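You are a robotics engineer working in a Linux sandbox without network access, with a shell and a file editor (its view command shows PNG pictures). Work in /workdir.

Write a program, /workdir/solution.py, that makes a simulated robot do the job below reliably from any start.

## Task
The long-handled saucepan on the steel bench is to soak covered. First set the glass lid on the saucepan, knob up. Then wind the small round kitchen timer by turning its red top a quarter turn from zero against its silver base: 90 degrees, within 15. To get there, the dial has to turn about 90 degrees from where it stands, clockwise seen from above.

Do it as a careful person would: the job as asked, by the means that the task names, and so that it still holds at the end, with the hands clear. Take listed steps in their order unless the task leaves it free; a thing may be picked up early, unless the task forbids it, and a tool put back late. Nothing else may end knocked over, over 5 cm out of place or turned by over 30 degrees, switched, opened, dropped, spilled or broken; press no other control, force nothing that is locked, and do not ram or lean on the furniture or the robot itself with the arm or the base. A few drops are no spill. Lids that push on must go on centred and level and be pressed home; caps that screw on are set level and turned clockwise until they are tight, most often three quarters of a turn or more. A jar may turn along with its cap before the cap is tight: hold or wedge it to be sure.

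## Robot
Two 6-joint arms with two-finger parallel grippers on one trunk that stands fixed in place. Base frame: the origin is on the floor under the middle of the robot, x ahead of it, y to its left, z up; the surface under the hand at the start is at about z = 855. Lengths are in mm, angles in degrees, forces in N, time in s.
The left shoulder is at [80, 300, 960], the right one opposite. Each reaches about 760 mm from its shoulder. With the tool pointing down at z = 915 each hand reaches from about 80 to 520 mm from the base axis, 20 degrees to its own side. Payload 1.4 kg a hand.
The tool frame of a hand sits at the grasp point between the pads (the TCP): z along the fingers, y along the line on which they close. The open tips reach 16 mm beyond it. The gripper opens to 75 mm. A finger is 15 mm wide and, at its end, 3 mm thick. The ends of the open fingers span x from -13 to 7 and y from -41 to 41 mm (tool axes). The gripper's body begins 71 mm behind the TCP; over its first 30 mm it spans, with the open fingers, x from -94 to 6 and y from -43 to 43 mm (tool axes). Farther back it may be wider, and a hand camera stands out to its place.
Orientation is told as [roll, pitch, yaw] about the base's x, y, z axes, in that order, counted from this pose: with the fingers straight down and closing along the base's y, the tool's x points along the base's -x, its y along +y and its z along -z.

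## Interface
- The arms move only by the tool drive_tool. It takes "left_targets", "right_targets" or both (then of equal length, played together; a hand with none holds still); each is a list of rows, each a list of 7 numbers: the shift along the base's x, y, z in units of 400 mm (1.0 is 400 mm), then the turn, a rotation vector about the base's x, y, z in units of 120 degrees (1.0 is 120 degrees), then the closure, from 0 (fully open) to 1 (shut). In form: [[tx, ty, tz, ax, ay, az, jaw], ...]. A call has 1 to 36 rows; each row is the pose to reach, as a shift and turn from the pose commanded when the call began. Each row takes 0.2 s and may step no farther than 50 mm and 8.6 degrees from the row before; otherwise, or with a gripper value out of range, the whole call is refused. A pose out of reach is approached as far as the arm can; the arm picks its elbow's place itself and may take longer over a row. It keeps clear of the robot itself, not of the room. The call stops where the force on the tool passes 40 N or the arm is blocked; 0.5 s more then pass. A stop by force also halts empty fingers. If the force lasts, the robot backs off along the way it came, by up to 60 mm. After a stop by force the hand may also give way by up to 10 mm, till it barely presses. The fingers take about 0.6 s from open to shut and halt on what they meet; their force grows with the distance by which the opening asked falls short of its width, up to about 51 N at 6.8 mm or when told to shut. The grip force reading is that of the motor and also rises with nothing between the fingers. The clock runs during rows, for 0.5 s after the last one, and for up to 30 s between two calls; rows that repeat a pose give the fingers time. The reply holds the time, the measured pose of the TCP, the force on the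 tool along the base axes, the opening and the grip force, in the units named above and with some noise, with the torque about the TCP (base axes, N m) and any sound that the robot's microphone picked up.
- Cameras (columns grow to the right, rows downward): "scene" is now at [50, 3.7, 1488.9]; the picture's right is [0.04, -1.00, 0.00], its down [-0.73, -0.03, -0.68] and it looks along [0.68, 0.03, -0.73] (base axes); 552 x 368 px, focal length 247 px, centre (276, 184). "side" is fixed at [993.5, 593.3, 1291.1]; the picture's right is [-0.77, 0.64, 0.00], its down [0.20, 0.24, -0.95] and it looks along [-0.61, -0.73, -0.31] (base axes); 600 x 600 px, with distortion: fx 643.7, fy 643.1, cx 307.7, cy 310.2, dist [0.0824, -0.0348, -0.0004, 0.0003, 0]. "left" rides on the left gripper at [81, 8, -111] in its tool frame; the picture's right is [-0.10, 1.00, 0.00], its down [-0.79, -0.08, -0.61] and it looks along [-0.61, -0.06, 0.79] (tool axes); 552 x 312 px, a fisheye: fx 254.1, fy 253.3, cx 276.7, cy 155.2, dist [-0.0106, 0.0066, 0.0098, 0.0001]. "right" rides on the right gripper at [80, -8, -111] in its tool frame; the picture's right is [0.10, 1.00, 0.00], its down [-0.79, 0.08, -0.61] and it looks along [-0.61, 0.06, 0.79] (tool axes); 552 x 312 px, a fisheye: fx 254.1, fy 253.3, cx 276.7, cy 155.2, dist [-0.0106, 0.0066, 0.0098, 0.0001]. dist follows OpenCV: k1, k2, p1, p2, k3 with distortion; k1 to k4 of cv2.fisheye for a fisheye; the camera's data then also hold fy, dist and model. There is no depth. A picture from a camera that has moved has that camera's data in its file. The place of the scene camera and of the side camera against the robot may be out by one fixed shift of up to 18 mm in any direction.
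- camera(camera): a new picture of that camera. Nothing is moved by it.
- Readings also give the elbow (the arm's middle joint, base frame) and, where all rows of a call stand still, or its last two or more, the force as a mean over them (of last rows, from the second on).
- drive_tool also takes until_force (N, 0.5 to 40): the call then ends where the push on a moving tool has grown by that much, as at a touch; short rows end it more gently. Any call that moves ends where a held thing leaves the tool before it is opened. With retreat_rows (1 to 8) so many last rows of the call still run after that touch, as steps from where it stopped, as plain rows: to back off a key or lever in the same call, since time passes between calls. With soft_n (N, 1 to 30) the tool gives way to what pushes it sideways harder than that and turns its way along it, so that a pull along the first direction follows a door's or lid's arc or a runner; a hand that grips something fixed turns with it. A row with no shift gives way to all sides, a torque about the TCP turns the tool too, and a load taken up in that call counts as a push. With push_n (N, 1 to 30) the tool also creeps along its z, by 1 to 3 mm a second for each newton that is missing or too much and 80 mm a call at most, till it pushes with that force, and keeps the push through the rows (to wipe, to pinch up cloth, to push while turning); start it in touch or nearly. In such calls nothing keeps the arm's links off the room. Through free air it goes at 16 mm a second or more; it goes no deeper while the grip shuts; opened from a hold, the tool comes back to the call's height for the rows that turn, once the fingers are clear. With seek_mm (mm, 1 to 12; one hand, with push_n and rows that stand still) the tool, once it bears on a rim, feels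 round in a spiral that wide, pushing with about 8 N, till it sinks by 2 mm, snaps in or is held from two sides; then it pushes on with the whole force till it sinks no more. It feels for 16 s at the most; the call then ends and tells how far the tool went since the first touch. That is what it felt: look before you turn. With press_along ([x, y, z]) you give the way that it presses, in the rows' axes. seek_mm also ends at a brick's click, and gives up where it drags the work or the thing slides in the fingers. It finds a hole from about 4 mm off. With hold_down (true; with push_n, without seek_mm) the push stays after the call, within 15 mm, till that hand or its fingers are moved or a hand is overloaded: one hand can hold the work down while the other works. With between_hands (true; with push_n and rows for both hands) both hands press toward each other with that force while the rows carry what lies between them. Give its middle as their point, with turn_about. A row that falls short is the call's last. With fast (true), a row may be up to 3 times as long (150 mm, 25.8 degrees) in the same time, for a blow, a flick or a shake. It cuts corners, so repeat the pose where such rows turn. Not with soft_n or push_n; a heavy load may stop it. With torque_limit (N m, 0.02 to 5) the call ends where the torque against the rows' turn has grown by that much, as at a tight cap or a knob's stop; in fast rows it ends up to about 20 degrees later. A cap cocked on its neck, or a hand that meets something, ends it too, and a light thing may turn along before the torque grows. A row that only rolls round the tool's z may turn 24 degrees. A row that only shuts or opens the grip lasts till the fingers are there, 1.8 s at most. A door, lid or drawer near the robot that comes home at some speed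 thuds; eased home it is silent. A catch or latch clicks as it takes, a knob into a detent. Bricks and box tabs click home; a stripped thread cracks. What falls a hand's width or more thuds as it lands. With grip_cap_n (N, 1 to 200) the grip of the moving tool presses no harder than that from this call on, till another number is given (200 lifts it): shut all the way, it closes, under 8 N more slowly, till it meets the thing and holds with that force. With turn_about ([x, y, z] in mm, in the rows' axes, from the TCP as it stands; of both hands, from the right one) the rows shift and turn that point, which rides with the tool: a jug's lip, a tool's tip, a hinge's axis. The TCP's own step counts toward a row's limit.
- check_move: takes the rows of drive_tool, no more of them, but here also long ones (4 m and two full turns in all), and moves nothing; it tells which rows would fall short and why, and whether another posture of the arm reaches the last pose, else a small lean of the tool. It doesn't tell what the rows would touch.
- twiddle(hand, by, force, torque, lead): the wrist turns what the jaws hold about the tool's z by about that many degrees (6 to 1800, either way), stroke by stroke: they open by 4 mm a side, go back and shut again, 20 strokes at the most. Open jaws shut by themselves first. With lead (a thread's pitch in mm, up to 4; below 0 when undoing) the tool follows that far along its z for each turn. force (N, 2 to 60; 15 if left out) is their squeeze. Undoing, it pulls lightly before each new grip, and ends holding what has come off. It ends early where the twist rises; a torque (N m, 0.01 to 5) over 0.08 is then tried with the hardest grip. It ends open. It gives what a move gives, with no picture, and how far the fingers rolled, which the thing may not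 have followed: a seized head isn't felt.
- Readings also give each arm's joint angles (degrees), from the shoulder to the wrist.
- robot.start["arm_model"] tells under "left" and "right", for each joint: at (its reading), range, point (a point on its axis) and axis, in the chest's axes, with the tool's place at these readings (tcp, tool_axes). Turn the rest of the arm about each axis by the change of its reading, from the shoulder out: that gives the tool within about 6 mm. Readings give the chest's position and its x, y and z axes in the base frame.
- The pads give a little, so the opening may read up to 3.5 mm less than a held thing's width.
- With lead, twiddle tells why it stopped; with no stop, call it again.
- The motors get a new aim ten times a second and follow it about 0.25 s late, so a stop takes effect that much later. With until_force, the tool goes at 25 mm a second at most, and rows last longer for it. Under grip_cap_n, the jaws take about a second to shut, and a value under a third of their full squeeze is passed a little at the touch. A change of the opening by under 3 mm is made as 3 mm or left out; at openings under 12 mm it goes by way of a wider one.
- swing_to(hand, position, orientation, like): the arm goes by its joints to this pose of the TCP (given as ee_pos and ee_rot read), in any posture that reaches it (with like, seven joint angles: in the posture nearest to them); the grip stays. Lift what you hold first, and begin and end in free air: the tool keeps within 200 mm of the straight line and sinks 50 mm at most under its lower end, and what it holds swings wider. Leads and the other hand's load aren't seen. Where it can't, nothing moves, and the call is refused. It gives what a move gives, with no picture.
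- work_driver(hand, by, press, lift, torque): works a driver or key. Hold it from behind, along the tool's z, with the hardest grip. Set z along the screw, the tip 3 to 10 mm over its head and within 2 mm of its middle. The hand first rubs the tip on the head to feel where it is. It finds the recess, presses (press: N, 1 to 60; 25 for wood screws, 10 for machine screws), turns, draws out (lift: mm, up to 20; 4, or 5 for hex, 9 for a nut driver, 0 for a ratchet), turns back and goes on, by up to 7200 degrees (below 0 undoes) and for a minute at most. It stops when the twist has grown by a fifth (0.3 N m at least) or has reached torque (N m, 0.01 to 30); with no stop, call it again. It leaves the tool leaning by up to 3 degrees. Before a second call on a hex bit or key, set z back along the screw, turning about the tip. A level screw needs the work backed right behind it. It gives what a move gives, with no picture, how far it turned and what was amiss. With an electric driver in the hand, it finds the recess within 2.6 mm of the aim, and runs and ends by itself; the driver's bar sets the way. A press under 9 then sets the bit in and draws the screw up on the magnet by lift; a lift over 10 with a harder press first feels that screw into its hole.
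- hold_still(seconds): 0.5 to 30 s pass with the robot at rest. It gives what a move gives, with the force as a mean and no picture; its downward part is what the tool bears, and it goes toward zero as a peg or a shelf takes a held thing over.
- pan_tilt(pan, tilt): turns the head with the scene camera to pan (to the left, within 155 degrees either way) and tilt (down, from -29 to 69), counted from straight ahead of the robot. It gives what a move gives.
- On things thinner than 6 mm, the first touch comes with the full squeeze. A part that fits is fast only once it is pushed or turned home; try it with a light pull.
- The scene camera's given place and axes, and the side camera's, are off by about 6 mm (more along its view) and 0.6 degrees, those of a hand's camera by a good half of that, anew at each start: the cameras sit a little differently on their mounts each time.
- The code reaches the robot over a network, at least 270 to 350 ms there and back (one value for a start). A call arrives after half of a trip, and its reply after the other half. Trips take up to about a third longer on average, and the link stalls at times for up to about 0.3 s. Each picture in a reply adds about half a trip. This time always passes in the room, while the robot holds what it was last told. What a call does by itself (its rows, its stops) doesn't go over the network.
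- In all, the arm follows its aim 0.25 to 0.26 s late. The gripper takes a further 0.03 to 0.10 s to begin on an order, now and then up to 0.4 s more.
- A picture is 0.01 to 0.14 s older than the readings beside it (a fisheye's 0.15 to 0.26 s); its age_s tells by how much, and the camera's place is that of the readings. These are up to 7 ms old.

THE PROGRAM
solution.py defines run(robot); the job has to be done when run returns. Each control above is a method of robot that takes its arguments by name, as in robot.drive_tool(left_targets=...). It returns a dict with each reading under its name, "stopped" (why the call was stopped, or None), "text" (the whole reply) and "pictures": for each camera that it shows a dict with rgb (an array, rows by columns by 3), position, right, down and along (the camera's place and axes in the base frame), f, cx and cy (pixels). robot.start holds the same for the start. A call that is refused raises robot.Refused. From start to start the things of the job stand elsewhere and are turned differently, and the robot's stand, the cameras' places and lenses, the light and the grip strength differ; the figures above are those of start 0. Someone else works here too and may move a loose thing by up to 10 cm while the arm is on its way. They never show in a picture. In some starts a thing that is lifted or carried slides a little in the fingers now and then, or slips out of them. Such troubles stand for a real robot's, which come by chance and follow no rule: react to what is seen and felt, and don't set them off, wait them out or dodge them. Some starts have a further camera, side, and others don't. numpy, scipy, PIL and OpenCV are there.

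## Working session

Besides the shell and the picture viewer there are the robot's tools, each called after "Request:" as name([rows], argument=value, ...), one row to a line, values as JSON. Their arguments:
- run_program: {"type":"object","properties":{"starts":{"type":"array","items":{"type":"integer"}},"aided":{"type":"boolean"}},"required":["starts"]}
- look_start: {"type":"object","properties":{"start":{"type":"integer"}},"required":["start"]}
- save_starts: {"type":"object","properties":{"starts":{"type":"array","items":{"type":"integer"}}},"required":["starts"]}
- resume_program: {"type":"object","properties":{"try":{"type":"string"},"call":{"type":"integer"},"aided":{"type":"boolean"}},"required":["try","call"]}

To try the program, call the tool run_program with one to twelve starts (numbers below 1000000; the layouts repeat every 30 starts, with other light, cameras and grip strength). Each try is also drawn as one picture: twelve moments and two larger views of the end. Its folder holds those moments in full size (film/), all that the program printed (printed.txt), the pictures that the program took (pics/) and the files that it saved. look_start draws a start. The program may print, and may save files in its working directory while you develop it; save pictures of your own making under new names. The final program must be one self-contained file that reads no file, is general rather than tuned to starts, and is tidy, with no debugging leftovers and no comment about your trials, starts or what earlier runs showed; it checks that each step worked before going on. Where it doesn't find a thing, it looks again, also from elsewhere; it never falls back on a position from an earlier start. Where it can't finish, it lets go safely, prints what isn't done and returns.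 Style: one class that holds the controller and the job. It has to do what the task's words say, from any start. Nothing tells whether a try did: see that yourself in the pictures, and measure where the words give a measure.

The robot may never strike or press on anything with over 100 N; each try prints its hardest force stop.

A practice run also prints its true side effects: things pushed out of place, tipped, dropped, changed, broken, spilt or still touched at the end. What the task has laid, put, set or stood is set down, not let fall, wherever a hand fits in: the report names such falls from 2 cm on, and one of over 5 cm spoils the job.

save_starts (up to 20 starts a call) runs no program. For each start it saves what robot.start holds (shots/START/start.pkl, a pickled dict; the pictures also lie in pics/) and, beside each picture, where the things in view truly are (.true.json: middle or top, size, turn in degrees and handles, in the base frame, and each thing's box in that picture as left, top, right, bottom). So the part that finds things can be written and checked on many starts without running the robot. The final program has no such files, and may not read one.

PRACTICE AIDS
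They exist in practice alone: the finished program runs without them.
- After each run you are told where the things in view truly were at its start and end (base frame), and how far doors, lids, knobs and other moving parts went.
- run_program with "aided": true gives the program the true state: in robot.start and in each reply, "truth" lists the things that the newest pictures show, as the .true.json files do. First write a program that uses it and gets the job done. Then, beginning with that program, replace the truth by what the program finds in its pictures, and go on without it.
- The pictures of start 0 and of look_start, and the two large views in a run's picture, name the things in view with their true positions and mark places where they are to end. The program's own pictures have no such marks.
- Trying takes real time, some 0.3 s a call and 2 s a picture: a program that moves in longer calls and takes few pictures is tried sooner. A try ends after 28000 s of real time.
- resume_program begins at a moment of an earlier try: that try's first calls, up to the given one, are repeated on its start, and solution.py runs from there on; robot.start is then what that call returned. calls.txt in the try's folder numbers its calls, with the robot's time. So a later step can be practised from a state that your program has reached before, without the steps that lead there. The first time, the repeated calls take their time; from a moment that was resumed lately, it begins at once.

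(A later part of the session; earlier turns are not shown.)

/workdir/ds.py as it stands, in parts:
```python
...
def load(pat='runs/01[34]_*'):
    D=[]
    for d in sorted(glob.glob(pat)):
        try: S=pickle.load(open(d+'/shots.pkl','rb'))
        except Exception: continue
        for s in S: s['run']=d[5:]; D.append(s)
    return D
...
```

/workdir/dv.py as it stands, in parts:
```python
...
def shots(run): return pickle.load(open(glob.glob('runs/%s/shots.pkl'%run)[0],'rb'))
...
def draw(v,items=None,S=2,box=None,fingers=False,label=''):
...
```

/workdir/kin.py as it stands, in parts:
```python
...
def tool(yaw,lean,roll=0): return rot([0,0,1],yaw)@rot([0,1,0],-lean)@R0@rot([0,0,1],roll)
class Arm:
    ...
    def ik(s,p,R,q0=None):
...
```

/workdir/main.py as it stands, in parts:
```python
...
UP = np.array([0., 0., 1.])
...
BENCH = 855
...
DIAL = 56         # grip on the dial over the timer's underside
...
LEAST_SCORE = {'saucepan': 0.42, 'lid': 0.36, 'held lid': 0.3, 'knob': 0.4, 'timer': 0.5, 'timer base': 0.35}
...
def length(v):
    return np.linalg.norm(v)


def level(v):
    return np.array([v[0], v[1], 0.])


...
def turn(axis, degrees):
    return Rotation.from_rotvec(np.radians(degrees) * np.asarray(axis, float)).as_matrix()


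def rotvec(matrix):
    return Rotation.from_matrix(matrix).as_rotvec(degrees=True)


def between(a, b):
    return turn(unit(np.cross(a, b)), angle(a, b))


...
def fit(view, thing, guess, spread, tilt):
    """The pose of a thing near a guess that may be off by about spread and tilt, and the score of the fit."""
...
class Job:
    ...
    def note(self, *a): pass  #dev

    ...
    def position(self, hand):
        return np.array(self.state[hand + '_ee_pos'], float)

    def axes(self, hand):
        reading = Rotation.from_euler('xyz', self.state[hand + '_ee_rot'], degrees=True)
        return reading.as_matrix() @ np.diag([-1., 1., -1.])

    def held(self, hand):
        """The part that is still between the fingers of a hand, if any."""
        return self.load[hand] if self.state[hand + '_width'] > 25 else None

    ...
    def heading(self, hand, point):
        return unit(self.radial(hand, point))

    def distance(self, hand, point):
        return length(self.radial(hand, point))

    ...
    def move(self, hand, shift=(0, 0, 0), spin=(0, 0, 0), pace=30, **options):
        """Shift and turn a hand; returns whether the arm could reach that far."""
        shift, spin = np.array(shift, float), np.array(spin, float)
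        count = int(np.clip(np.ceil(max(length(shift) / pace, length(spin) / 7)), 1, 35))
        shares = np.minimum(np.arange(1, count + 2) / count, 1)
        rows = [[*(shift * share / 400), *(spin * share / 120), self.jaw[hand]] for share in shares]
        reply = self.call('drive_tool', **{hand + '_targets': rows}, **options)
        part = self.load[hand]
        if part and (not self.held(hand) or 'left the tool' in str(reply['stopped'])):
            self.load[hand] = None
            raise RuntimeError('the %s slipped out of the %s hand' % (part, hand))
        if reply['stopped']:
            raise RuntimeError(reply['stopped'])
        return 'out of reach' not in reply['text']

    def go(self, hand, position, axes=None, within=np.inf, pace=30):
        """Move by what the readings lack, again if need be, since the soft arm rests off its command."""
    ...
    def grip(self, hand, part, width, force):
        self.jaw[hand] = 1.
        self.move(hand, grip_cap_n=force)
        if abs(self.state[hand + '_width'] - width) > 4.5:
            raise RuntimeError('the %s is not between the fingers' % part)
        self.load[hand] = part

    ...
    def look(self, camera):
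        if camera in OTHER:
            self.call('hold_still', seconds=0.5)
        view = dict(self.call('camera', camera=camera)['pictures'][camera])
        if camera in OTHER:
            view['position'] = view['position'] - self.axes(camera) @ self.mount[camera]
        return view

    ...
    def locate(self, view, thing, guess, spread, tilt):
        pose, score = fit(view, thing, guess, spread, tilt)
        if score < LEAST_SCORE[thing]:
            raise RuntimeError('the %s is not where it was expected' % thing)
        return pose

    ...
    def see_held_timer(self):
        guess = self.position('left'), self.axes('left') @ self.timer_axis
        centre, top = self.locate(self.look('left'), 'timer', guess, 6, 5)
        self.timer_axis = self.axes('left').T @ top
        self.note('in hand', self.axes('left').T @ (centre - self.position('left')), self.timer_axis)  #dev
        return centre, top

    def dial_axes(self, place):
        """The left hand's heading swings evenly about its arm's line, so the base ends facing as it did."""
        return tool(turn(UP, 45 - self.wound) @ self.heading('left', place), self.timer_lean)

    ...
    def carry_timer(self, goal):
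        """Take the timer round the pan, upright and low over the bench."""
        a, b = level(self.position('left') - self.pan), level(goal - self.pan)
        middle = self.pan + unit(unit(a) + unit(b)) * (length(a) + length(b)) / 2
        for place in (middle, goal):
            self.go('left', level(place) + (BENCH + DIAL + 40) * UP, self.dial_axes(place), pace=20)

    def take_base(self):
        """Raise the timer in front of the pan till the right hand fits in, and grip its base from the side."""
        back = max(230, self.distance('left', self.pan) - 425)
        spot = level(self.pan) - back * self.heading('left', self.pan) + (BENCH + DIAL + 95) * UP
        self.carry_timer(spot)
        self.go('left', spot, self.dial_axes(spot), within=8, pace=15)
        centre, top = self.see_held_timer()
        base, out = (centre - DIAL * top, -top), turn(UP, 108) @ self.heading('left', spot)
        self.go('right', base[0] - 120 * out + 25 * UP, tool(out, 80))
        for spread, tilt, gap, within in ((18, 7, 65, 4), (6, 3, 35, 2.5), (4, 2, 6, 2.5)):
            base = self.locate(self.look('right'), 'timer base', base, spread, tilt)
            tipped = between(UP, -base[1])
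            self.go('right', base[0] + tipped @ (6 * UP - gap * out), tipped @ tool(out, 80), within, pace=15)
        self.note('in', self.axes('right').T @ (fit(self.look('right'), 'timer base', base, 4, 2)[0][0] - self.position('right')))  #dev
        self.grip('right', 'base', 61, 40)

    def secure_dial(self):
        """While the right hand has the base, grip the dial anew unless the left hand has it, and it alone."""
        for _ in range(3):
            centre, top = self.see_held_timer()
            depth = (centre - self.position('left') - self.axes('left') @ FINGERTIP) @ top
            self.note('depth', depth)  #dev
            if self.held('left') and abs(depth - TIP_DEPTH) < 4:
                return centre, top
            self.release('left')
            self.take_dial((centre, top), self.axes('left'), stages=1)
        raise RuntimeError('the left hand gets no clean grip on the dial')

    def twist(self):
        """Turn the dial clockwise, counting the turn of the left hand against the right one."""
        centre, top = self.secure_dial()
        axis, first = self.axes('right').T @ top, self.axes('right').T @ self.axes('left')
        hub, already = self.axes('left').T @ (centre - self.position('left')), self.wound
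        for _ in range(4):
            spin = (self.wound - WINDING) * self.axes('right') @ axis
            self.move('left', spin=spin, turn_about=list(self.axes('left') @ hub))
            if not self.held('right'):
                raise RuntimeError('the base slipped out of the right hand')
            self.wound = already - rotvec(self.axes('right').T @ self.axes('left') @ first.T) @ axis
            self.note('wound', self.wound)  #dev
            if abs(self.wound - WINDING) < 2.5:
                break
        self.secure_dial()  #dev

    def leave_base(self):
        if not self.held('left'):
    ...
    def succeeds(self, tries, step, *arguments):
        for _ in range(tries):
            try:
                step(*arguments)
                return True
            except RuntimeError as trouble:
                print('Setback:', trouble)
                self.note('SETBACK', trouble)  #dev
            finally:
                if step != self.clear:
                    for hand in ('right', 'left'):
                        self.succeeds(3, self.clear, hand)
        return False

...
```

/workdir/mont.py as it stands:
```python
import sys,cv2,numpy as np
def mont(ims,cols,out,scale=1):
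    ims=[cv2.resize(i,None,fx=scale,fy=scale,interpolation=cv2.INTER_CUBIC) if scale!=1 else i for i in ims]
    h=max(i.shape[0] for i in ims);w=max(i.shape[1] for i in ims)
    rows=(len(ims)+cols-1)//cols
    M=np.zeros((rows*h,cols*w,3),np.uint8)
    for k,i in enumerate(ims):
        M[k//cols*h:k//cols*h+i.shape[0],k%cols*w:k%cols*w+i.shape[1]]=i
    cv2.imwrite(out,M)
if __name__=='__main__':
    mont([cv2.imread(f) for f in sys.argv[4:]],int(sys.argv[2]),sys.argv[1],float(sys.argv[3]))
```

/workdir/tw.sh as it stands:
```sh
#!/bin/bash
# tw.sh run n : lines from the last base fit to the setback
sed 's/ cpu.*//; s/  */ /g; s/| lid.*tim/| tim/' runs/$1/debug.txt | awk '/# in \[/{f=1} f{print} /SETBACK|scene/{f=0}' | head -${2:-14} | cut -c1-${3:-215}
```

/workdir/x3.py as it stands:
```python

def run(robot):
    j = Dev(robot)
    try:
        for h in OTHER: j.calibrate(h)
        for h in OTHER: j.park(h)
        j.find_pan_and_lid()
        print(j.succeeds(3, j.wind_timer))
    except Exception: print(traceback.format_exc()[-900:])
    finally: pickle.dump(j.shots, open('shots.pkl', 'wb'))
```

```bash
cd /workdir; for s in 8 6 29; do echo == $s; sed 's/ cpu.*//; s/  */ /g; s/| lid.*tim/| tim/' runs/021_start$s/debug.txt | awk '/fit right.*timer base/{f=1} f{print} /# in \[/{exit}' | cut -c1-190; done; python - <<'E'
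from dv import *
L=[]
for r in ('021_start8','021_start6','021_start29'):
    V=[v for v in shots(r) if v['fits'] and v['fits'][0]['thing']=='timer base'][2:4]
    L+=[draw(v,S=2,box=(330,200),fingers=True) for v in V]
mont(L,2,'v/a.png')
E
```

```text
== 8
 # fit right 8 timer base score 0.68 [373.8 163.4 947.3] off [-0.9 5. -2.3] tip 1.6
36 56.4 right [ 5.6 63.4 -20.5] [-1.2 -0.1 0.4] 0.0 -> [365.2 100.6 955.7] [-0.3, -79.1, 84.6] 75.2 F [-2.5, -2.6, 0.3] | tim [377.0, 165.0, 964.0] 1 0.0 
 # fit right 9 timer base score 0.69 [376.1 161.2 947. ] off [ 2.3 -2.2 -0.3] tip 0.8
39 60.1 right [ 7. 25.8 -2.5] [ 0.5 0.5 -0.7] 0.0 -> [371.9 124.8 953.7] [1.7, -79.5, 82.2] 75.2 F [-3.1, -4.4, 0.9] | tim [377.0, 165.0, 965.0] 1 0.0 
 # fit right 10 timer base score 0.66 [376.4 160.7 947.2] off [ 0.4 -0.5 0.2] tip 0.2
42 63.9 right [ 3.9 29.7 -0.6] [ 0.1 0.3 -0.2] 0.0 -> [378.3 154.4 955.1] [0.2, -80.1, 83.3] 75.2 F [-2.9, -4.2, 0.8] | tim [379.0, 170.0, 965.0] 1 0.0 
43 65.2 right [-2.5 0.3 -1.8] [-0.4 0.6 0. ] 0.0 -> [377.8 154.8 955. ] [1.5, -80.1, 81.8] 75.2 F [-3.2, -4.7, 0.5] | tim [379.0, 170.0, 965.0] 1 0.0 
44 66.5 right [-2. -0.1 -1.7] [-0.4 0.4 0.3] 0.0 -> [376.6 155.2 954.3] [3.8, -79.8, 79.8] 75.2 F [-2.3, -4.3, 0.2] | tim [379.0, 171.0, 965.0] 1 0.0 
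 # fit right 11 timer base score 0.66 [379. 167.4 948.6] off [2.5 6.8 1.4] tip 0.1
 # in [ 3.4 -1. 13.2]
== 6
 # fit right 12 timer base score 0.69 [428.1 105.1 958.7] off [-3.9 7.7 13.6] tip 4.0
60 93.7 right [ 7. 63.7 -8.9] [1.8 1.6 0.7] 0.0 -> [414.2 40.4 961.1] [12.9, -81.0, 67.5] 75.0 F [-2.5, -3.4, 0.7] | tim [435.0, 101.0, 962.0] 1 0.2 
 # fit right 13 timer base score 0.67 [425.9 103.2 957.6] off [-2.2 -2. -1.1] tip 0.8
63 97.2 right [ 5.4 28. 1.1] [ 1. 0.2 -0.8] 0.0 -> [420. 68.9 963.5] [15.8, -82.0, 63.9] 75.0 F [-2.3, -1.5, 0.7] | tim [436.0, 101.0, 962.0] 1 0.2 
 # fit right 14 timer base score 0.65 [424.9 103.6 957.6] off [-1. 0.5 0. ] tip 0.3
66 100.9 right [ 4. 28.4 -0.3] [ 0.2 0.2 -0.2] 0.0 -> [427.7 92.3 963.8] [15.3, -82.3, 63.8] 75.0 F [-6.7, -7.8, -0.8] | tim [439.0, 114.0, 963.0] 2 0.2 
67 102.1 right [-3.7 5.1 -0.5] [-0.1 0.4 0.4] 0.0 -> [426.2 95.7 963.2] [18.9, -82.2, 60.4] 75.0 F [-2.5, -6.7, -0.1] | tim [438.0, 119.0, 963.0] 3 0.2 
68 103.5 right [-2.2 1.7 0.1] [-0.2 -0. 0.2] 0.0 -> [426.4 96.8 962.9] [18.9, -82.1, 60.0] 75.0 F [-2.2, -6.3, -0.5] | tim [438.0, 121.0, 963.0] 3 0.2 
69 104.8 right [-2.4 0.6 0.4] [-0.1 -0.1 0.6] 0.0 -> [424.5 97.9 961.8] [19.6, -81.6, 59.7] 74.9 F [-1.8, -6.3, -0.7] | tim [437.0, 122.0, 963.0] 4 0.2 
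 # fit right 15 timer base score 0.49 [425.3 128.3 960.3] off [ 0.4 24.7 2.7] tip 2.4
 # in [-2.2 4.8 30. ]
== 29
 # fit right 8 timer base score 0.64 [384.9 140.7 975.9] off [-6.2 2.5 28.7] tip 7.6
34 52.6 right [ 1.6 59.3 2.7] [ 2.5 -0.7 0.2] 0.0 -> [373.7 78. 976.8] [-1.3, -82.8, 83.8] 75.0 F [-3.3, -2.5, 1.4] | tim [397.0, 139.0, 969.0] 1 0.0 
 # fit right 9 timer base score 0.65 [384.8 138.5 973.5] off [-0.2 -2.2 -2.4] tip 1.0
37 56.1 right [ 6.1 25.5 0.1] [ 1.2 -0.2 -0.6] 0.0 -> [380.7 102.9 977.5] [-3.5, -84.2, 85.4] 75.0 F [-3.2, -3.1, 1.2] | tim [397.0, 139.0, 969.0] 1 0.0 
 # fit right 10 timer base score 0.63 [384.8 138.7 972.8] off [ 0.1 0.2 -0.7] tip 0.5
40 59.7 right [ 3.3 29.4 0.8] [-0.2 0.7 0.1] 0.0 -> [386.8 127.8 977.3] [-1.9, -84.2, 83.5] 75.0 F [-2.6, -6.5, -0.1] | tim [401.0, 150.0, 970.0] 2 0.0 
41 61.0 right [-2.8 4.6 1.1] [-0.2 0.5 0.4] 0.0 -> [385.6 131.1 976.2] [4.6, -83.7, 77.1] 75.0 F [-3.3, -7.8, -0.6] | tim [401.0, 155.0, 970.0] 3 0.0 
42 62.2 right [-1.6 1.3 2.2] [ 0.2 -0.3 0.3] 0.0 -> [385.2 131.5 976.2] [6.3, -83.6, 75.6] 75.0 F [-3.9, -7.2, -1.0] | tim [401.0, 156.0, 970.0] 3 0.0 
43 63.6 right [-1.2 0.9 2.2] [ 0.2 -0.5 0.2] 0.0 -> [385.2 131.7 976.2] [6.3, -83.6, 75.6] 75.0 F [-2.5, -7.0, -0.7] | tim [401.0, 156.0, 970.0] 3 0.0 
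 # fit right 11 timer base score 0.53 [388. 157.6 975.2] off [ 3.2 18.9 2.4] tip 2.4
 # in [-1.9 0.8 25.9]
```

View /workdir/v/a.png

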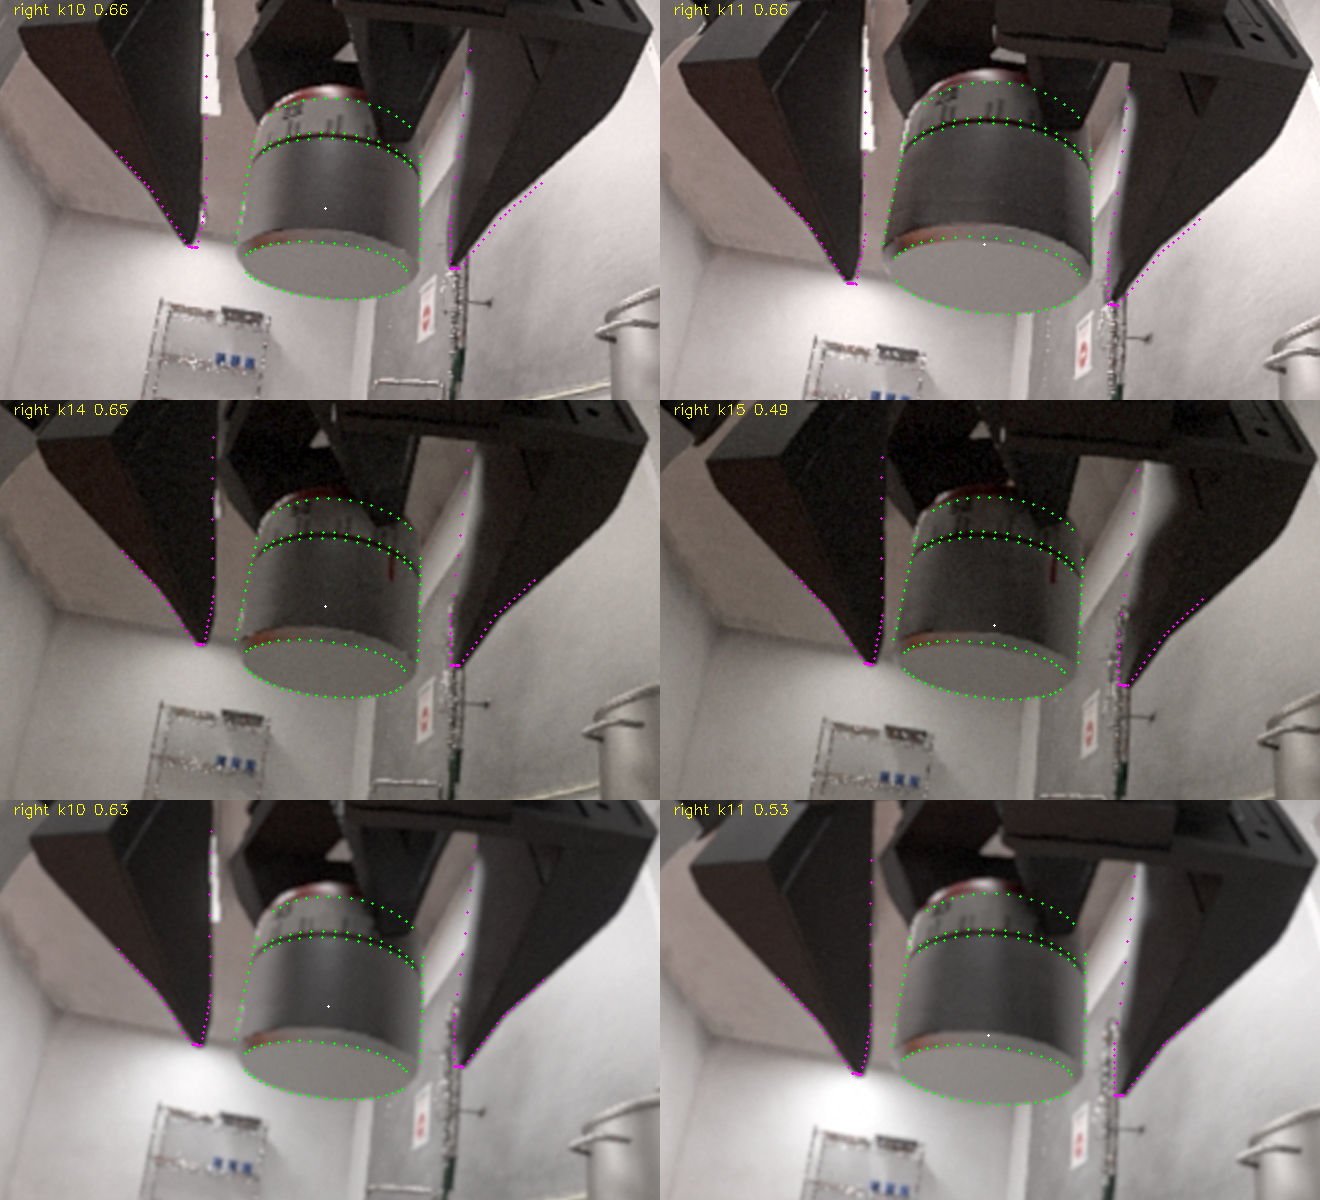

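```bash
cd /workdir; for r in 018_start15 018_start29 018_start12; do echo == $r; ./tw.sh $r 9 200 | grep -v fit; done; cat > k3.py <<'E'
import pickle,numpy as np
from kin import Arm,tool
from scipy.spatial import cKDTree
st=pickle.load(open('shots/0/start.pkl','rb'));A={h:Arm(st['arm_model'][h],np.array([0,0,960.])) for h in('left','right')}
def box(x,y,z,s=4): return np.array(np.meshgrid(*[np.linspace(a,b,2+int((b-a)/s)) for a,b in(x,y,z)])).reshape(3,-1).T
body=np.vstack([box((-94,6),(-43,43),(-101,-71)),box((67,95),(-14,14),(-128,-97))])
def fing():
    P=[]
    for z in np.arange(-71,16.1,3):
        x0=np.interp(z,[-71,-30,12,16],[-64,-37,-9.5,-7]);t=np.interp(z,[-71,-25,-10,16],[22,13.5,7.5,3])
        for m in(1,-1):P.append(box((x0,6.5),(31,31+t),(z,z),3)*[1,m,1])
    return np.vstack(P)
F=fing()
for L,diff,gap in((80,63,6),(85,75,3),(88,75,3),(88,75,0),(90,63,0),(90,75,0),(90,75,-4),(95,75,0)):
    out=[]
    R=tool(0,L);pr=np.array([-gap,0,7.]);T=cKDTree(np.vstack([body,F])@R.T+pr)
    for l in(25,38):
        db=[];df=[]
        for w in range(0,100,8):
            Q=tool(-diff-w,l);p=np.array([0,0,39.5])-Q@[6.5,0,16]
            db.append(T.query(body@Q.T+p)[0].min());df.append(T.query(F@Q.T+p)[0].min())
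        out.append('lean %d: body %.0f finger %.0f'%(l,min(db),min(df)))
    print(L,diff,gap,out)
for pan in((580,50),(580,100),(630,0),(630,100),(680,0),(680,100)):
    r=np.array(pan)-[60,300.];d=np.hypot(*r);y=np.degrees(np.arctan2(r[1],r[0]));S=np.array([60,300])+r/d*min(d-230,410)
    o=[A['left'].ik(np.r_[S,1023],tool(y+a,25)) for a in(35,-60)]+[A['right'].ik(np.r_[S-g*np.array([np.cos(np.radians(y+110)),np.sin(np.radians(y+110))]),975],tool(y+110,90)) for g in(120,0)]
    print(pan,S.round(),int(y),[(q.round().astype(int).tolist(),round(e)) for q,e in o])
E
python k3.py
```

```text
== 018_start15
 # in [ -0. 0.7 -10. ]
109 177.8 right [0. 0. 0.] [0. 0. 0.] 1.0 -> [ 427. 34.2 1003.3] [-89.3, -43.8, 168.2] 61.2 F [-1.2, -1.8, 1.6] | tim [423.0, 40.0, 1007.0] 89 0.1 
 # in hand [-3.5 -1.5 5.3] [-0.7 -0. -0.8]
 # depth 14.7
112 183.9 right [0. 0. 0.] [18.2 91.2 -0.8] 1.0 -> [ 425.2 34.7 1005.9] [90.0, -44.1, -11.3] 61.0 F [-3.2, -1.3, 1.1] | tim [420.0, 41.0, 1007.0] 89 86.7 
 # wound 91.7
113 185.4 right [0. 0. 0.] [0. 0. 0.] 0.0 -> [ 425.3 34.8 1006.3] [90.1, -43.9, -11.4] 75.0 F [-3.1, -1.7, 0.2] | tim [421.0, 41.0, 1007.0] 89 86.7 
114 187.3 right [ -21.6 -107.9 -0.1] [0. 0. 0.] 0.0 -> [409.2 -70.3 999.2] [89.4, -42.8, -11.1] 75.0 F [3.0, 1.4, -1.1] | tim [421.0, 41.0, 1007.0] 89 85.9 
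== 018_start29
 # in [ 2.7 -0.2 -8.7]
125 201.0 right [0. 0. 0.] [0. 0. 0.] 1.0 -> [ 372.1 28.9 1024.2] [-91.3, -44.5, 173.9] 61.2 F [-1.7, -1.9, -0.5] | tim [388.0, 39.0, 1005.0] 92 0.1 
 # in hand [-4.5 -0.3 3.1] [-0.5 0. -0.8]
 # depth 16.7
128 207.0 right [0. 0. 0.] [11.2 92.3 1.4] 1.0 -> [ 372.7 28.7 1024.8] [90.8, -43.9, -7.6] 60.7 F [-2.9, -2.4, 1.3] | tim [384.0, 40.0, 1005.0] 92 85.9 
 # wound 91.1
129 208.5 right [0. 0. 0.] [0. 0. 0.] 0.0 -> [ 372.3 28.9 1025.2] [90.6, -43.0, -7.5] 74.8 F [-2.7, -2.0, 0.3] | tim [386.0, 40.0, 1005.0] 92 85.9 
130 210.4 right [ -13.6 -109.2 -0.8] [0. 0. 0.] 0.0 -> [ 365.2 -78.9 1019.6] [90.3, -42.0, -7.5] 74.8 F [4.6, 1.1, -1.4] | tim [386.0, 40.0, 1005.0] 92 85.9 
== 018_start12
 # in [ 1.3 1.4 -9. ]
87 134.6 right [0. 0. 0.] [0. 0. 0.] 1.0 -> [ 470.2 38.5 1020.5] [-93.7, -43.6, 172.3] 61.4 F [-2.3, -2.4, 1.8] | tim [476.0, 40.0, 1005.0] 88 0.0 
 # in hand [-3.4 -0.3 3.7] [-0.5 -0. -0.8]
 # depth 15.6
90 140.7 right [0. 0. 0.] [16.5 91.4 4.3] 1.0 -> [ 466.8 40.3 1014.7] [92.7, -43.9, -10.7] 61.4 F [-7.9, -3.5, -0.7] | tim [475.0, 42.0, 1007.0] 89 90.9 
 # wound 91.0
91 142.1 right [0. 0. 0.] [0. 0. 0.] 0.0 -> [ 467.5 40.8 1016.9] [93.3, -43.2, -11.3] 75.0 F [-3.4, -2.7, -0.4] | tim [475.0, 42.0, 1006.0] 89 91.1 
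92 143.9 right [ -17.3 -108.5 -4.6] [0. 0. 0.] 0.0 -> [ 457.2 -65.8 1010.3] [93.3, -42.7, -12.4] 75.0 F [4.4, 1.0, -3.0] | tim [475.0, 42.0, 1006.0] 89 91.1 
80 63 6 ['lean 25: body 8 finger 1', 'lean 38: body 1 finger 0']
85 75 3 ['lean 25: body 19 finger 3', 'lean 38: body 10 finger 2']
88 75 3 ['lean 25: body 25 finger 4', 'lean 38: body 16 finger 4']
88 75 0 ['lean 25: body 23 finger 3', 'lean 38: body 13 finger 3']
90 63 0 ['lean 25: body 24 finger 4', 'lean 38: body 11 finger 3']
90 75 0 ['lean 25: body 27 finger 4', 'lean 38: body 17 finger 4']
90 75 -4 ['lean 25: body 24 finger 3', 'lean 38: body 14 finger 3']
95 75 0 ['lean 25: body 37 finger 6', 'lean 38: body 27 finger 6']
(580, 50) [373. 150.] -25 [([29, 6, 89, 65, 105, 35], 0), ([21, 11, 82, 75, 68, -62], 0), ([30, 16, 138, -64, 36, 0], 0), ([44, 30, 117, -56, 49, 0], 0)]
(580, 100) [365. 183.] -21 [([24, 2, 93, 65, 105, 36], 0), ([16, 7, 88, 75, 68, -63], 0), ([33, 21, 130, -62, 34, 0], 0), ([46, 34, 109, -53, 47, 0], 0)]
(630, 0) [423. 109.] -27 [([30, 21, 70, 69, 105, 35], 0), ([24, 27, 61, 80, 68, -62], 0), ([21, 19, 133, -63, 29, 0], 0), ([36, 31, 114, -55, 43, 0], 0)]
(630, 100) [413. 176.] -19 [([22, 12, 82, 66, 105, 35], 0), ([15, 17, 74, 77, 68, -62], 0), ([28, 29, 119, -57, 27, 0], 0), ([41, 40, 98, -48, 40, 0], 0)]
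(680, 0) [429. 121.] -25 [([28, 21, 70, 69, 105, 35], 0), ([22, 27, 61, 80, 68, -62], 0), ([22, 22, 128, -61, 28, 0], 0), ([36, 34, 109, -53, 42, 0], 0)]
(680, 100) [450. 174.] -17 [([20, 21, 70, 69, 105, 35], 0), ([14, 27, 61, 80, 68, -62], 0), ([25, 35, 107, -52, 23, 0], 0), ([38, 46, 88, -44, 36, 0], 0)]
```

```bash
cd /workdir; python - <<'E'
s=open('main.py').read()
def rep(a,b):
    global s
    assert s.count(a)==1,(s.count(a),a)
    s=s.replace(a,b)
rep("""        part = self.load[hand]
        if part and (not self.held(hand) or 'left the tool' in str(reply['stopped'])):
            self.load[hand] = None
            raise RuntimeError('the %s slipped out of the %s hand' % (part, hand))
""","""        for holder, part in self.load.items():
            if part and (not self.held(holder) or holder + ' hand): the held thing left' in str(reply['stopped'])):
                self.load[holder] = None
                raise RuntimeError('the %s slipped out of the %s hand' % (part, holder))
""")
a=s.index("    def take_base(self):"); b=s.index("    def secure_dial(self):")
s=s[:a]+'''    def take_base(self):
        """Raise the timer in front of the pan till the right hand fits in, and grip its base from the side."""
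        back = max(230, self.distance('left', self.pan) - 415)
        radial = self.heading('left', self.pan)
        spot = level(self.pan) - back * radial + (BENCH + DIAL + 112) * UP
        self.carry_timer(spot)
        self.go('left', spot, turn(UP, -12) @ self.dial_axes(spot), within=8, pace=15)
        centre, top = self.see_held_timer()
        base, out = (centre - DIAL * top, -top), turn(UP, 110) @ radial
        self.go('right', base[0] - 120 * out + 25 * UP, tool(out, 88))
        for spread, tilt, gap, within in ((18, 7, 60, 4), (6, 3, 28, 2.5), (4, 2, 1, 2.5), (6, 2, 1, 2.5)):
            expected, base = base[0], self.locate(self.look('right'), 'timer base', base, spread, tilt)
            tipped = between(UP, -base[1])
            self.note('in', self.axes('right').T @ (base[0] - self.position('right')))  #dev
            self.go('right', base[0] + tipped @ (7 * UP - gap * out), tipped @ tool(out, 92), within, pace=15)
        if length(base[0] - expected) > 8:
            raise RuntimeError('the timer gives way before the right hand')
        self.grip('right', 'base', 61, 40)

'''+s[b:]
rep("""            self.move('left', spin=spin, turn_about=list(self.axes('left') @ hub))
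            if not self.held('right'):
                raise RuntimeError('the base slipped out of the right hand')
            self.wound = already - rotvec(self.axes('right').T @ self.axes('left') @ first.T) @ axis
""","""            try:
                self.move('left', spin=spin, turn_about=list(self.axes('left') @ hub))
            finally:
                self.wound = already - rotvec(self.axes('right').T @ self.axes('left') @ first.T) @ axis
""")
rep("""        self.secure_dial()  #dev
""","""        self.secure_dial()  #dev
        self.note('after', self.axes('right').T @ (fit(self.look('right'), 'timer base', (self.position('right') - 7 * UP, -UP), 6, 6)[0][0] - self.position('right')))  #dev
""")
open('main.py','w').write(s)
E
sed -i 's/succeeds(3,/succeeds(5,/' x3.py; cat main.py dev.py x3.py > solution.py
cat > tw.sh <<'E'
#!/bin/bash
# tw.sh run n : lines from the last base fit on
sed 's/ cpu.*//; s/  */ /g; s/| lid.*tim/| tim/' runs/$1/debug.txt | awk '/# in \[/{k++; if(k%4==0)f=1} /SETBACK/{print; f=0} f&&!/fit|in hand/{print} /after|scene/{f=0}' | head -${2:-14} | cut -c1-${3:-215}
E
```

```text
(no output)
```

Request:
run_program(starts=[8,12,6,29], aided=true)

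```text
start 8: the program ran to its end; ended at 183 s after 116 calls; force stops 0; side effects: none; picture: runs/022_start8/film.png
truly, at the start (base frame, mm): saucepan lid middle [520.0, -170.0, 884.0], turned -90.0 degrees; saucepan middle [580.0, -33.0, 904.0], turned -90.0 degrees; dial middle [381.0, 37.0, 903.0], turned to 0.0 degrees (shut 0.0, open 355.0); kitchen timer middle [381.0, 37.0, 872.0], turned -171.0 degrees; cutlery drawer middle [514.0, -425.0, 680.0], slid to 0.0 (shut 0.0, open 400.0); utensil drawer middle [519.0, 45.0, 704.0], slid to 0.0 (shut 0.0, open 400.0); carrot end middle [735.0, 275.0, 863.0], turned -10.0 degrees; sponge middle [620.0, 580.0, 871.0]; scouring pad middle [750.0, -190.0, 860.0], turned -90.0 degrees; steam pan middle [710.0, -510.0, 905.0], turned -90.0 degrees; carrot end middle [775.0, 260.0, 863.0], turned -90.0 degrees; carrot end middle [800.0, 220.0, 863.0], turned -50.0 degrees
truly, at the end (base frame, mm): saucepan lid middle [520.0, -170.0, 884.0], turned -90.0 degrees; saucepan middle [580.0, -33.0, 904.0], turned -90.0 degrees; dial middle [376.0, 39.0, 903.0], turned to 95.2 degrees (shut 0.0, open 355.0); kitchen timer middle [376.0, 39.0, 872.0], turned -179.0 degrees; sponge middle [620.0, 580.0, 871.0]; cutlery drawer middle [514.0, -425.0, 680.0], slid to 0.0 (shut 0.0, open 400.0); steam pan middle [710.0, -510.0, 905.0], turned -90.0 degrees; carrot end middle [735.0, 275.0, 863.0], turned -10.0 degrees
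truly, parts that move: dial turns from 0 (shut) to 355 (open) degrees: 0 at the start, 0 to 96.6 on the way, 95.2 at the end; cutlery drawer slides from 0 (shut) to 400 (open) mm: 0 at the start, 0 to 0 on the way, 0 at the end; utensil drawer slides from 0 (shut) to 400 (open) mm: 0 at the start, 0 to 0 on the way, 0 at the end; towel drawer slides from 0 (shut) to 400 (open) mm: 0 at the start, 0 to 0 on the way, 0 at the end
Setback: the dial slipped out of the left hand
Setback: the dial slipped out of the left hand
True

start 12: the program ran to its end; ended at 338 s after 226 calls; force stops 0; side effects: none; picture: runs/022_start12/film.png
truly, at the start (base frame, mm): saucepan lid middle [620.0, -220.0, 884.0], turned -90.0 degrees; saucepan middle [680.0, -83.0, 904.0], turned -90.0 degrees; dial middle [431.0, 105.0, 903.0], turned to 0.0 degrees (shut 0.0, open 355.0); kitchen timer middle [431.0, 105.0, 872.0], turned 174.0 degrees; cutlery drawer middle [614.0, -475.0, 680.0], slid to 0.0 (shut 0.0, open 400.0); sponge middle [720.0, 530.0, 871.0]; utensil drawer middle [619.0, -5.0, 704.0], slid to 0.0 (shut 0.0, open 400.0); carrot end middle [835.0, 225.0, 863.0], turned -10.0 degrees
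truly, at the end (base frame, mm): saucepan lid middle [620.0, -220.0, 884.0], turned -90.0 degrees; saucepan middle [680.0, -83.0, 904.0], turned -90.0 degrees; dial middle [433.0, 110.0, 903.0], turned to 89.8 degrees (shut 0.0, open 355.0); kitchen timer middle [433.0, 110.0, 872.0], turned 175.0 degrees; sponge middle [720.0, 530.0, 871.0]
truly, parts that move: dial turns from 0 (shut) to 355 (open) degrees: 0 at the start, 0 to 91.2 on the way, 89.8 at the end; cutlery drawer slides from 0 (shut) to 400 (open) mm: 0 at the start, 0 to 0 on the way, 0 at the end; utensil drawer slides from 0 (shut) to 400 (open) mm: 0 at the start, 0 to 0 on the way, 0 at the end
Setback: the timer base is not where it was expected
Setback: the timer base is not where it was expected
Setback: the timer base is not where it was expected
True

start 6: the program ran to its end; ended at 318 s after 204 calls; force stops 0; side effects: none; picture: runs/022_start6/film.png
truly, at the start (base frame, mm): saucepan lid middle [570.0, -220.0, 884.0], turned -90.0 degrees; saucepan middle [630.0, -83.0, 904.0], turned -90.0 degrees; dial middle [576.0, 145.0, 903.0], turned to 0.0 degrees (shut 0.0, open 355.0); kitchen timer middle [576.0, 145.0, 872.0], turned 59.0 degrees; cutlery drawer middle [564.0, -475.0, 680.0], slid to 0.0 (shut 0.0, open 400.0); sponge middle [670.0, 530.0, 871.0]; utensil drawer middle [569.0, -5.0, 704.0], slid to 0.0 (shut 0.0, open 400.0); carrot end middle [785.0, 225.0, 863.0], turned -10.0 degrees; scouring pad middle [800.0, -240.0, 860.0], turned -90.0 degrees; carrot end middle [825.0, 210.0, 863.0], turned -90.0 degrees; steam pan middle [760.0, -560.0, 905.0], turned -90.0 degrees
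truly, at the end (base frame, mm): saucepan lid middle [570.0, -220.0, 884.0], turned -90.0 degrees; saucepan middle [630.0, -83.0, 904.0], turned -90.0 degrees; dial middle [575.0, 149.0, 903.0], turned to 92.9 degrees (shut 0.0, open 355.0); kitchen timer middle [575.0, 149.0, 872.0], turned 57.0 degrees; sponge middle [670.0, 530.0, 871.0]; cutlery drawer middle [564.0, -475.0, 680.0], slid to 0.0 (shut 0.0, open 400.0)
truly, parts that move: dial turns from 0 (shut) to 355 (open) degrees: 0 at the start, 0 to 94.3 on the way, 92.9 at the end; cutlery drawer slides from 0 (shut) to 400 (open) mm: 0 at the start, 0 to 0 on the way, 0 at the end; utensil drawer slides from 0 (shut) to 400 (open) mm: 0 at the start, 0 to 0 on the way, 0 at the end; dish soap pump slides from 0 (shut) to 20 (open) mm: -0 at the start, -0 to -0 on the way, -0 at the end; towel drawer slides from 0 (shut) to 400 (open) mm: 0 at the start, 0 to 0 on the way, 0 at the end
Setback: the timer is not where it was expected
Setback: the timer is not where it was expected
Setback: the dial slipped out of the left hand
True

start 29: the program ran to its end; ended at 114 s after 74 calls; force stops 0; side effects: none; picture: runs/022_start29/film.png
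truly, at the start (base frame, mm): saucepan lid middle [520.0, -170.0, 884.0], turned -90.0 degrees; saucepan middle [580.0, -33.0, 904.0], turned -90.0 degrees; dial middle [350.0, 195.0, 903.0], turned to 0.0 degrees (shut 0.0, open 355.0); kitchen timer middle [350.0, 195.0, 872.0], turned 79.0 degrees; cutlery drawer middle [514.0, -425.0, 680.0], slid to 0.0 (shut 0.0, open 400.0); utensil drawer middle [519.0, 45.0, 704.0], slid to 0.0 (shut 0.0, open 400.0); carrot end middle [735.0, 275.0, 863.0], turned -10.0 degrees; sponge middle [620.0, 580.0, 871.0]; scouring pad middle [750.0, -190.0, 860.0], turned -90.0 degrees; steam pan middle [710.0, -510.0, 905.0], turned -90.0 degrees; carrot end middle [775.0, 260.0, 863.0], turned -90.0 degrees; carrot end middle [800.0, 220.0, 863.0], turned -50.0 degrees
truly, at the end (base frame, mm): saucepan lid middle [520.0, -170.0, 884.0], turned -90.0 degrees; saucepan middle [580.0, -33.0, 904.0], turned -90.0 degrees; dial middle [344.0, 195.0, 903.0], turned to 93.7 degrees (shut 0.0, open 355.0); kitchen timer middle [344.0, 195.0, 872.0], turned 79.0 degrees; sponge middle [620.0, 580.0, 871.0]; cutlery drawer middle [514.0, -425.0, 680.0], slid to 0.0 (shut 0.0, open 400.0); steam pan middle [710.0, -510.0, 905.0], turned -90.0 degrees; carrot end middle [735.0, 275.0, 863.0], turned -10.0 degrees
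truly, parts that move: dial turns from 0 (shut) to 355 (open) degrees: 0 at the start, 0 to 95 on the way, 93.7 at the end; cutlery drawer slides from 0 (shut) to 400 (open) mm: 0 at the start, 0 to 0 on the way, 0 at the end; utensil drawer slides from 0 (shut) to 400 (open) mm: 0 at the start, 0 to 0 on the way, 0 at the end
True
```

```bash
cd /workdir; for s in 8 12 6 29; do echo == $s; grep -B2 SETBACK runs/022_start$s/debug.txt | sed 's/ cpu.*//; s/ F \[[^]]*\]//; s/  */ /g; s/| lid.*tim/| tim/' | grep -v '^--\|SETB' | cut -c1-165; grep "# in \[\|depth\|after\|wound" runs/022_start$s/debug.txt | tail -8 | tr -d '\n' | sed 's/  */ /g'; echo; done; python - <<'E'
from dv import *
L=[]
for r in ('022_start12','022_start6'):
    V=[v for v in shots(r) if v['cam']!='scene' and v['fits'] and v['fits'][0]['thing'].startswith('timer') and v['fits'][0]['score']<LEAST_SCORE[v['fits'][0]['thing']]][:2]
    L+=[draw(v,S=2,box=(330,220),fingers=True) for v in V]
mont(L,2,'v/a.png')
E
```

```text
== 8
27 39.5 left [0. 0. 0.] [0. 0. 0.] 1.0 -> [376.4 27.6 912.8] [0.0, -24.7, 7.2] 61.2 | tim [381.0, 37.0, 872.0] 0 0.0 
28 41.9 left [ 0. 0. 40.] [0. 0. 0.] 1.0 -> [376.2 28.9 949. ] [0.4, -24.3, 7.0] 19.6 | tim [379.0, 41.0, 872.0] 0 0.0 stopped in row 4 (left hand): the held thing l
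48 72.8 left [0. 0. 0.] [0. 0. 0.] 1.0 -> [373.8 31.2 916.4] [-0.3, -24.9, 7.6] 60.8 | tim [379.0, 40.0, 872.0] 0 0.1 
49 75.7 left [ 0. 0. 40.] [0. 0. 0.] 1.0 -> [371.5 34.5 946.2] [1.1, -23.9, 7.0] 9.2 | tim [378.0, 55.0, 872.0] 0 0.0 stopped in row 4 (left hand): the held thing le
 # in [ 24.8 1.7 126.9] # in [11. -4.5 55.6] # in [ 4.5 0.5 29.2] # in [ 0.9 -1.8 1.4] # depth 16.2 # wound 94.3 # depth 15.7 # after [ 9. 1.2 -1.6]
== 12
44 63.0 right [-1. -1.4 -1.9] [-0.1 0.4 0.3] 0.0 -> [436.9 116.9 990.9] [-79.6, -81.7, 164.5] 75.0 | tim [440.0, 119.0, 997.0] 1 0.0 
 # fit right 11 timer base score 0.20 [442.1 108.8 980.1] off [ 4.9 -7.6 -4. ] tip 3.0
96 140.6 right [-1.2 0.1 -2.3] [-0.3 0.3 0.1] 0.0 -> [433.7 88.4 994.5] [-96.2, -76.1, -178.7] 75.0 | tim [439.0, 117.0, 998.0] 1 0.0 
 # fit right 20 timer base score 0.35 [435.6 122.8 993.7] off [-1.5 7.8 6.8] tip 5.2
141 209.4 right [ 3.5 27.7 -2.2] [-2.6 1.1 -1. ] 0.0 -> [432.1 92.7 994.9] [-95.9, -82.2, -179.1] 75.0 | tim [438.0, 119.0, 994.0] 1 0.0 
 # fit right 29 timer base score 0.34 [436.3 115.3 980.3] off [ 0.4 -4.7 -5.1] tip 5.1
 # in [2.3 1.6 3.5] # depth 17.8 # wound 86.1 # wound 88.6 # wound 89.8 # wound 90.8 # depth 17.0 # after [ 16.8 2.9 -10.1]
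== 6
43 65.7 right [0. 0. 0.] [0. 0. 0.] 1.0 -> [417.8 106.3 988.3] [167.7, -83.1, -86.7] 61.0 | tim [432.0, 104.0, 981.0] 0 0.0 
 # fit left 12 timer score 0.41 [ 429.8 98.1 1019.4] off [ 4.2 -3.2 -2.9] tip 8.0
107 163.8 left [0. 0. 0.] [0. 0. 0.] 1.0 -> [ 432.1 95.8 1018.4] [-0.5, -40.5, 5.5] 60.2 | tim [437.0, 100.0, 969.0] 2 -0.0 
 # fit left 25 timer score 0.48 [ 440.1 96.7 1006.9] off [ 8. 0.9 -11.5] tip 2.8
135 209.1 left [0. 0. 0.] [0. 0. 0.] 1.0 -> [570.1 145. 912.3] [-0.1, -38.9, 28.1] 60.6 | tim [575.0, 149.0, 872.0] 0 0.0 
136 211.4 left [ 0. 0. 40.] [0. 0. 0.] 1.0 -> [567.3 144.4 941.8] [0.6, -38.1, 27.4] 31.2 | tim [562.0, 156.0, 872.0] 0 0.0 stopped in row 4 (left hand): the held th
 # in [ 7.8 11.6 126.7] # in [11.4 -1.9 53.4] # in [ 7.5 -0.1 31.4] # in [0.8 0.8 4.8] # depth 18.1 # wound 94.2 # depth 17.7 # after [-0.6 -0.6 3. ]
== 29
 # in [ -2.5 10.1 114.3] # in [10.2 -1.4 62.7] # in [ 8.9 -2. 28.2] # in [2.7 0.8 2. ] # depth 15.8 # wound 94.3 # depth 15.0 # after [ 0.9 -0.2 5.8]
```

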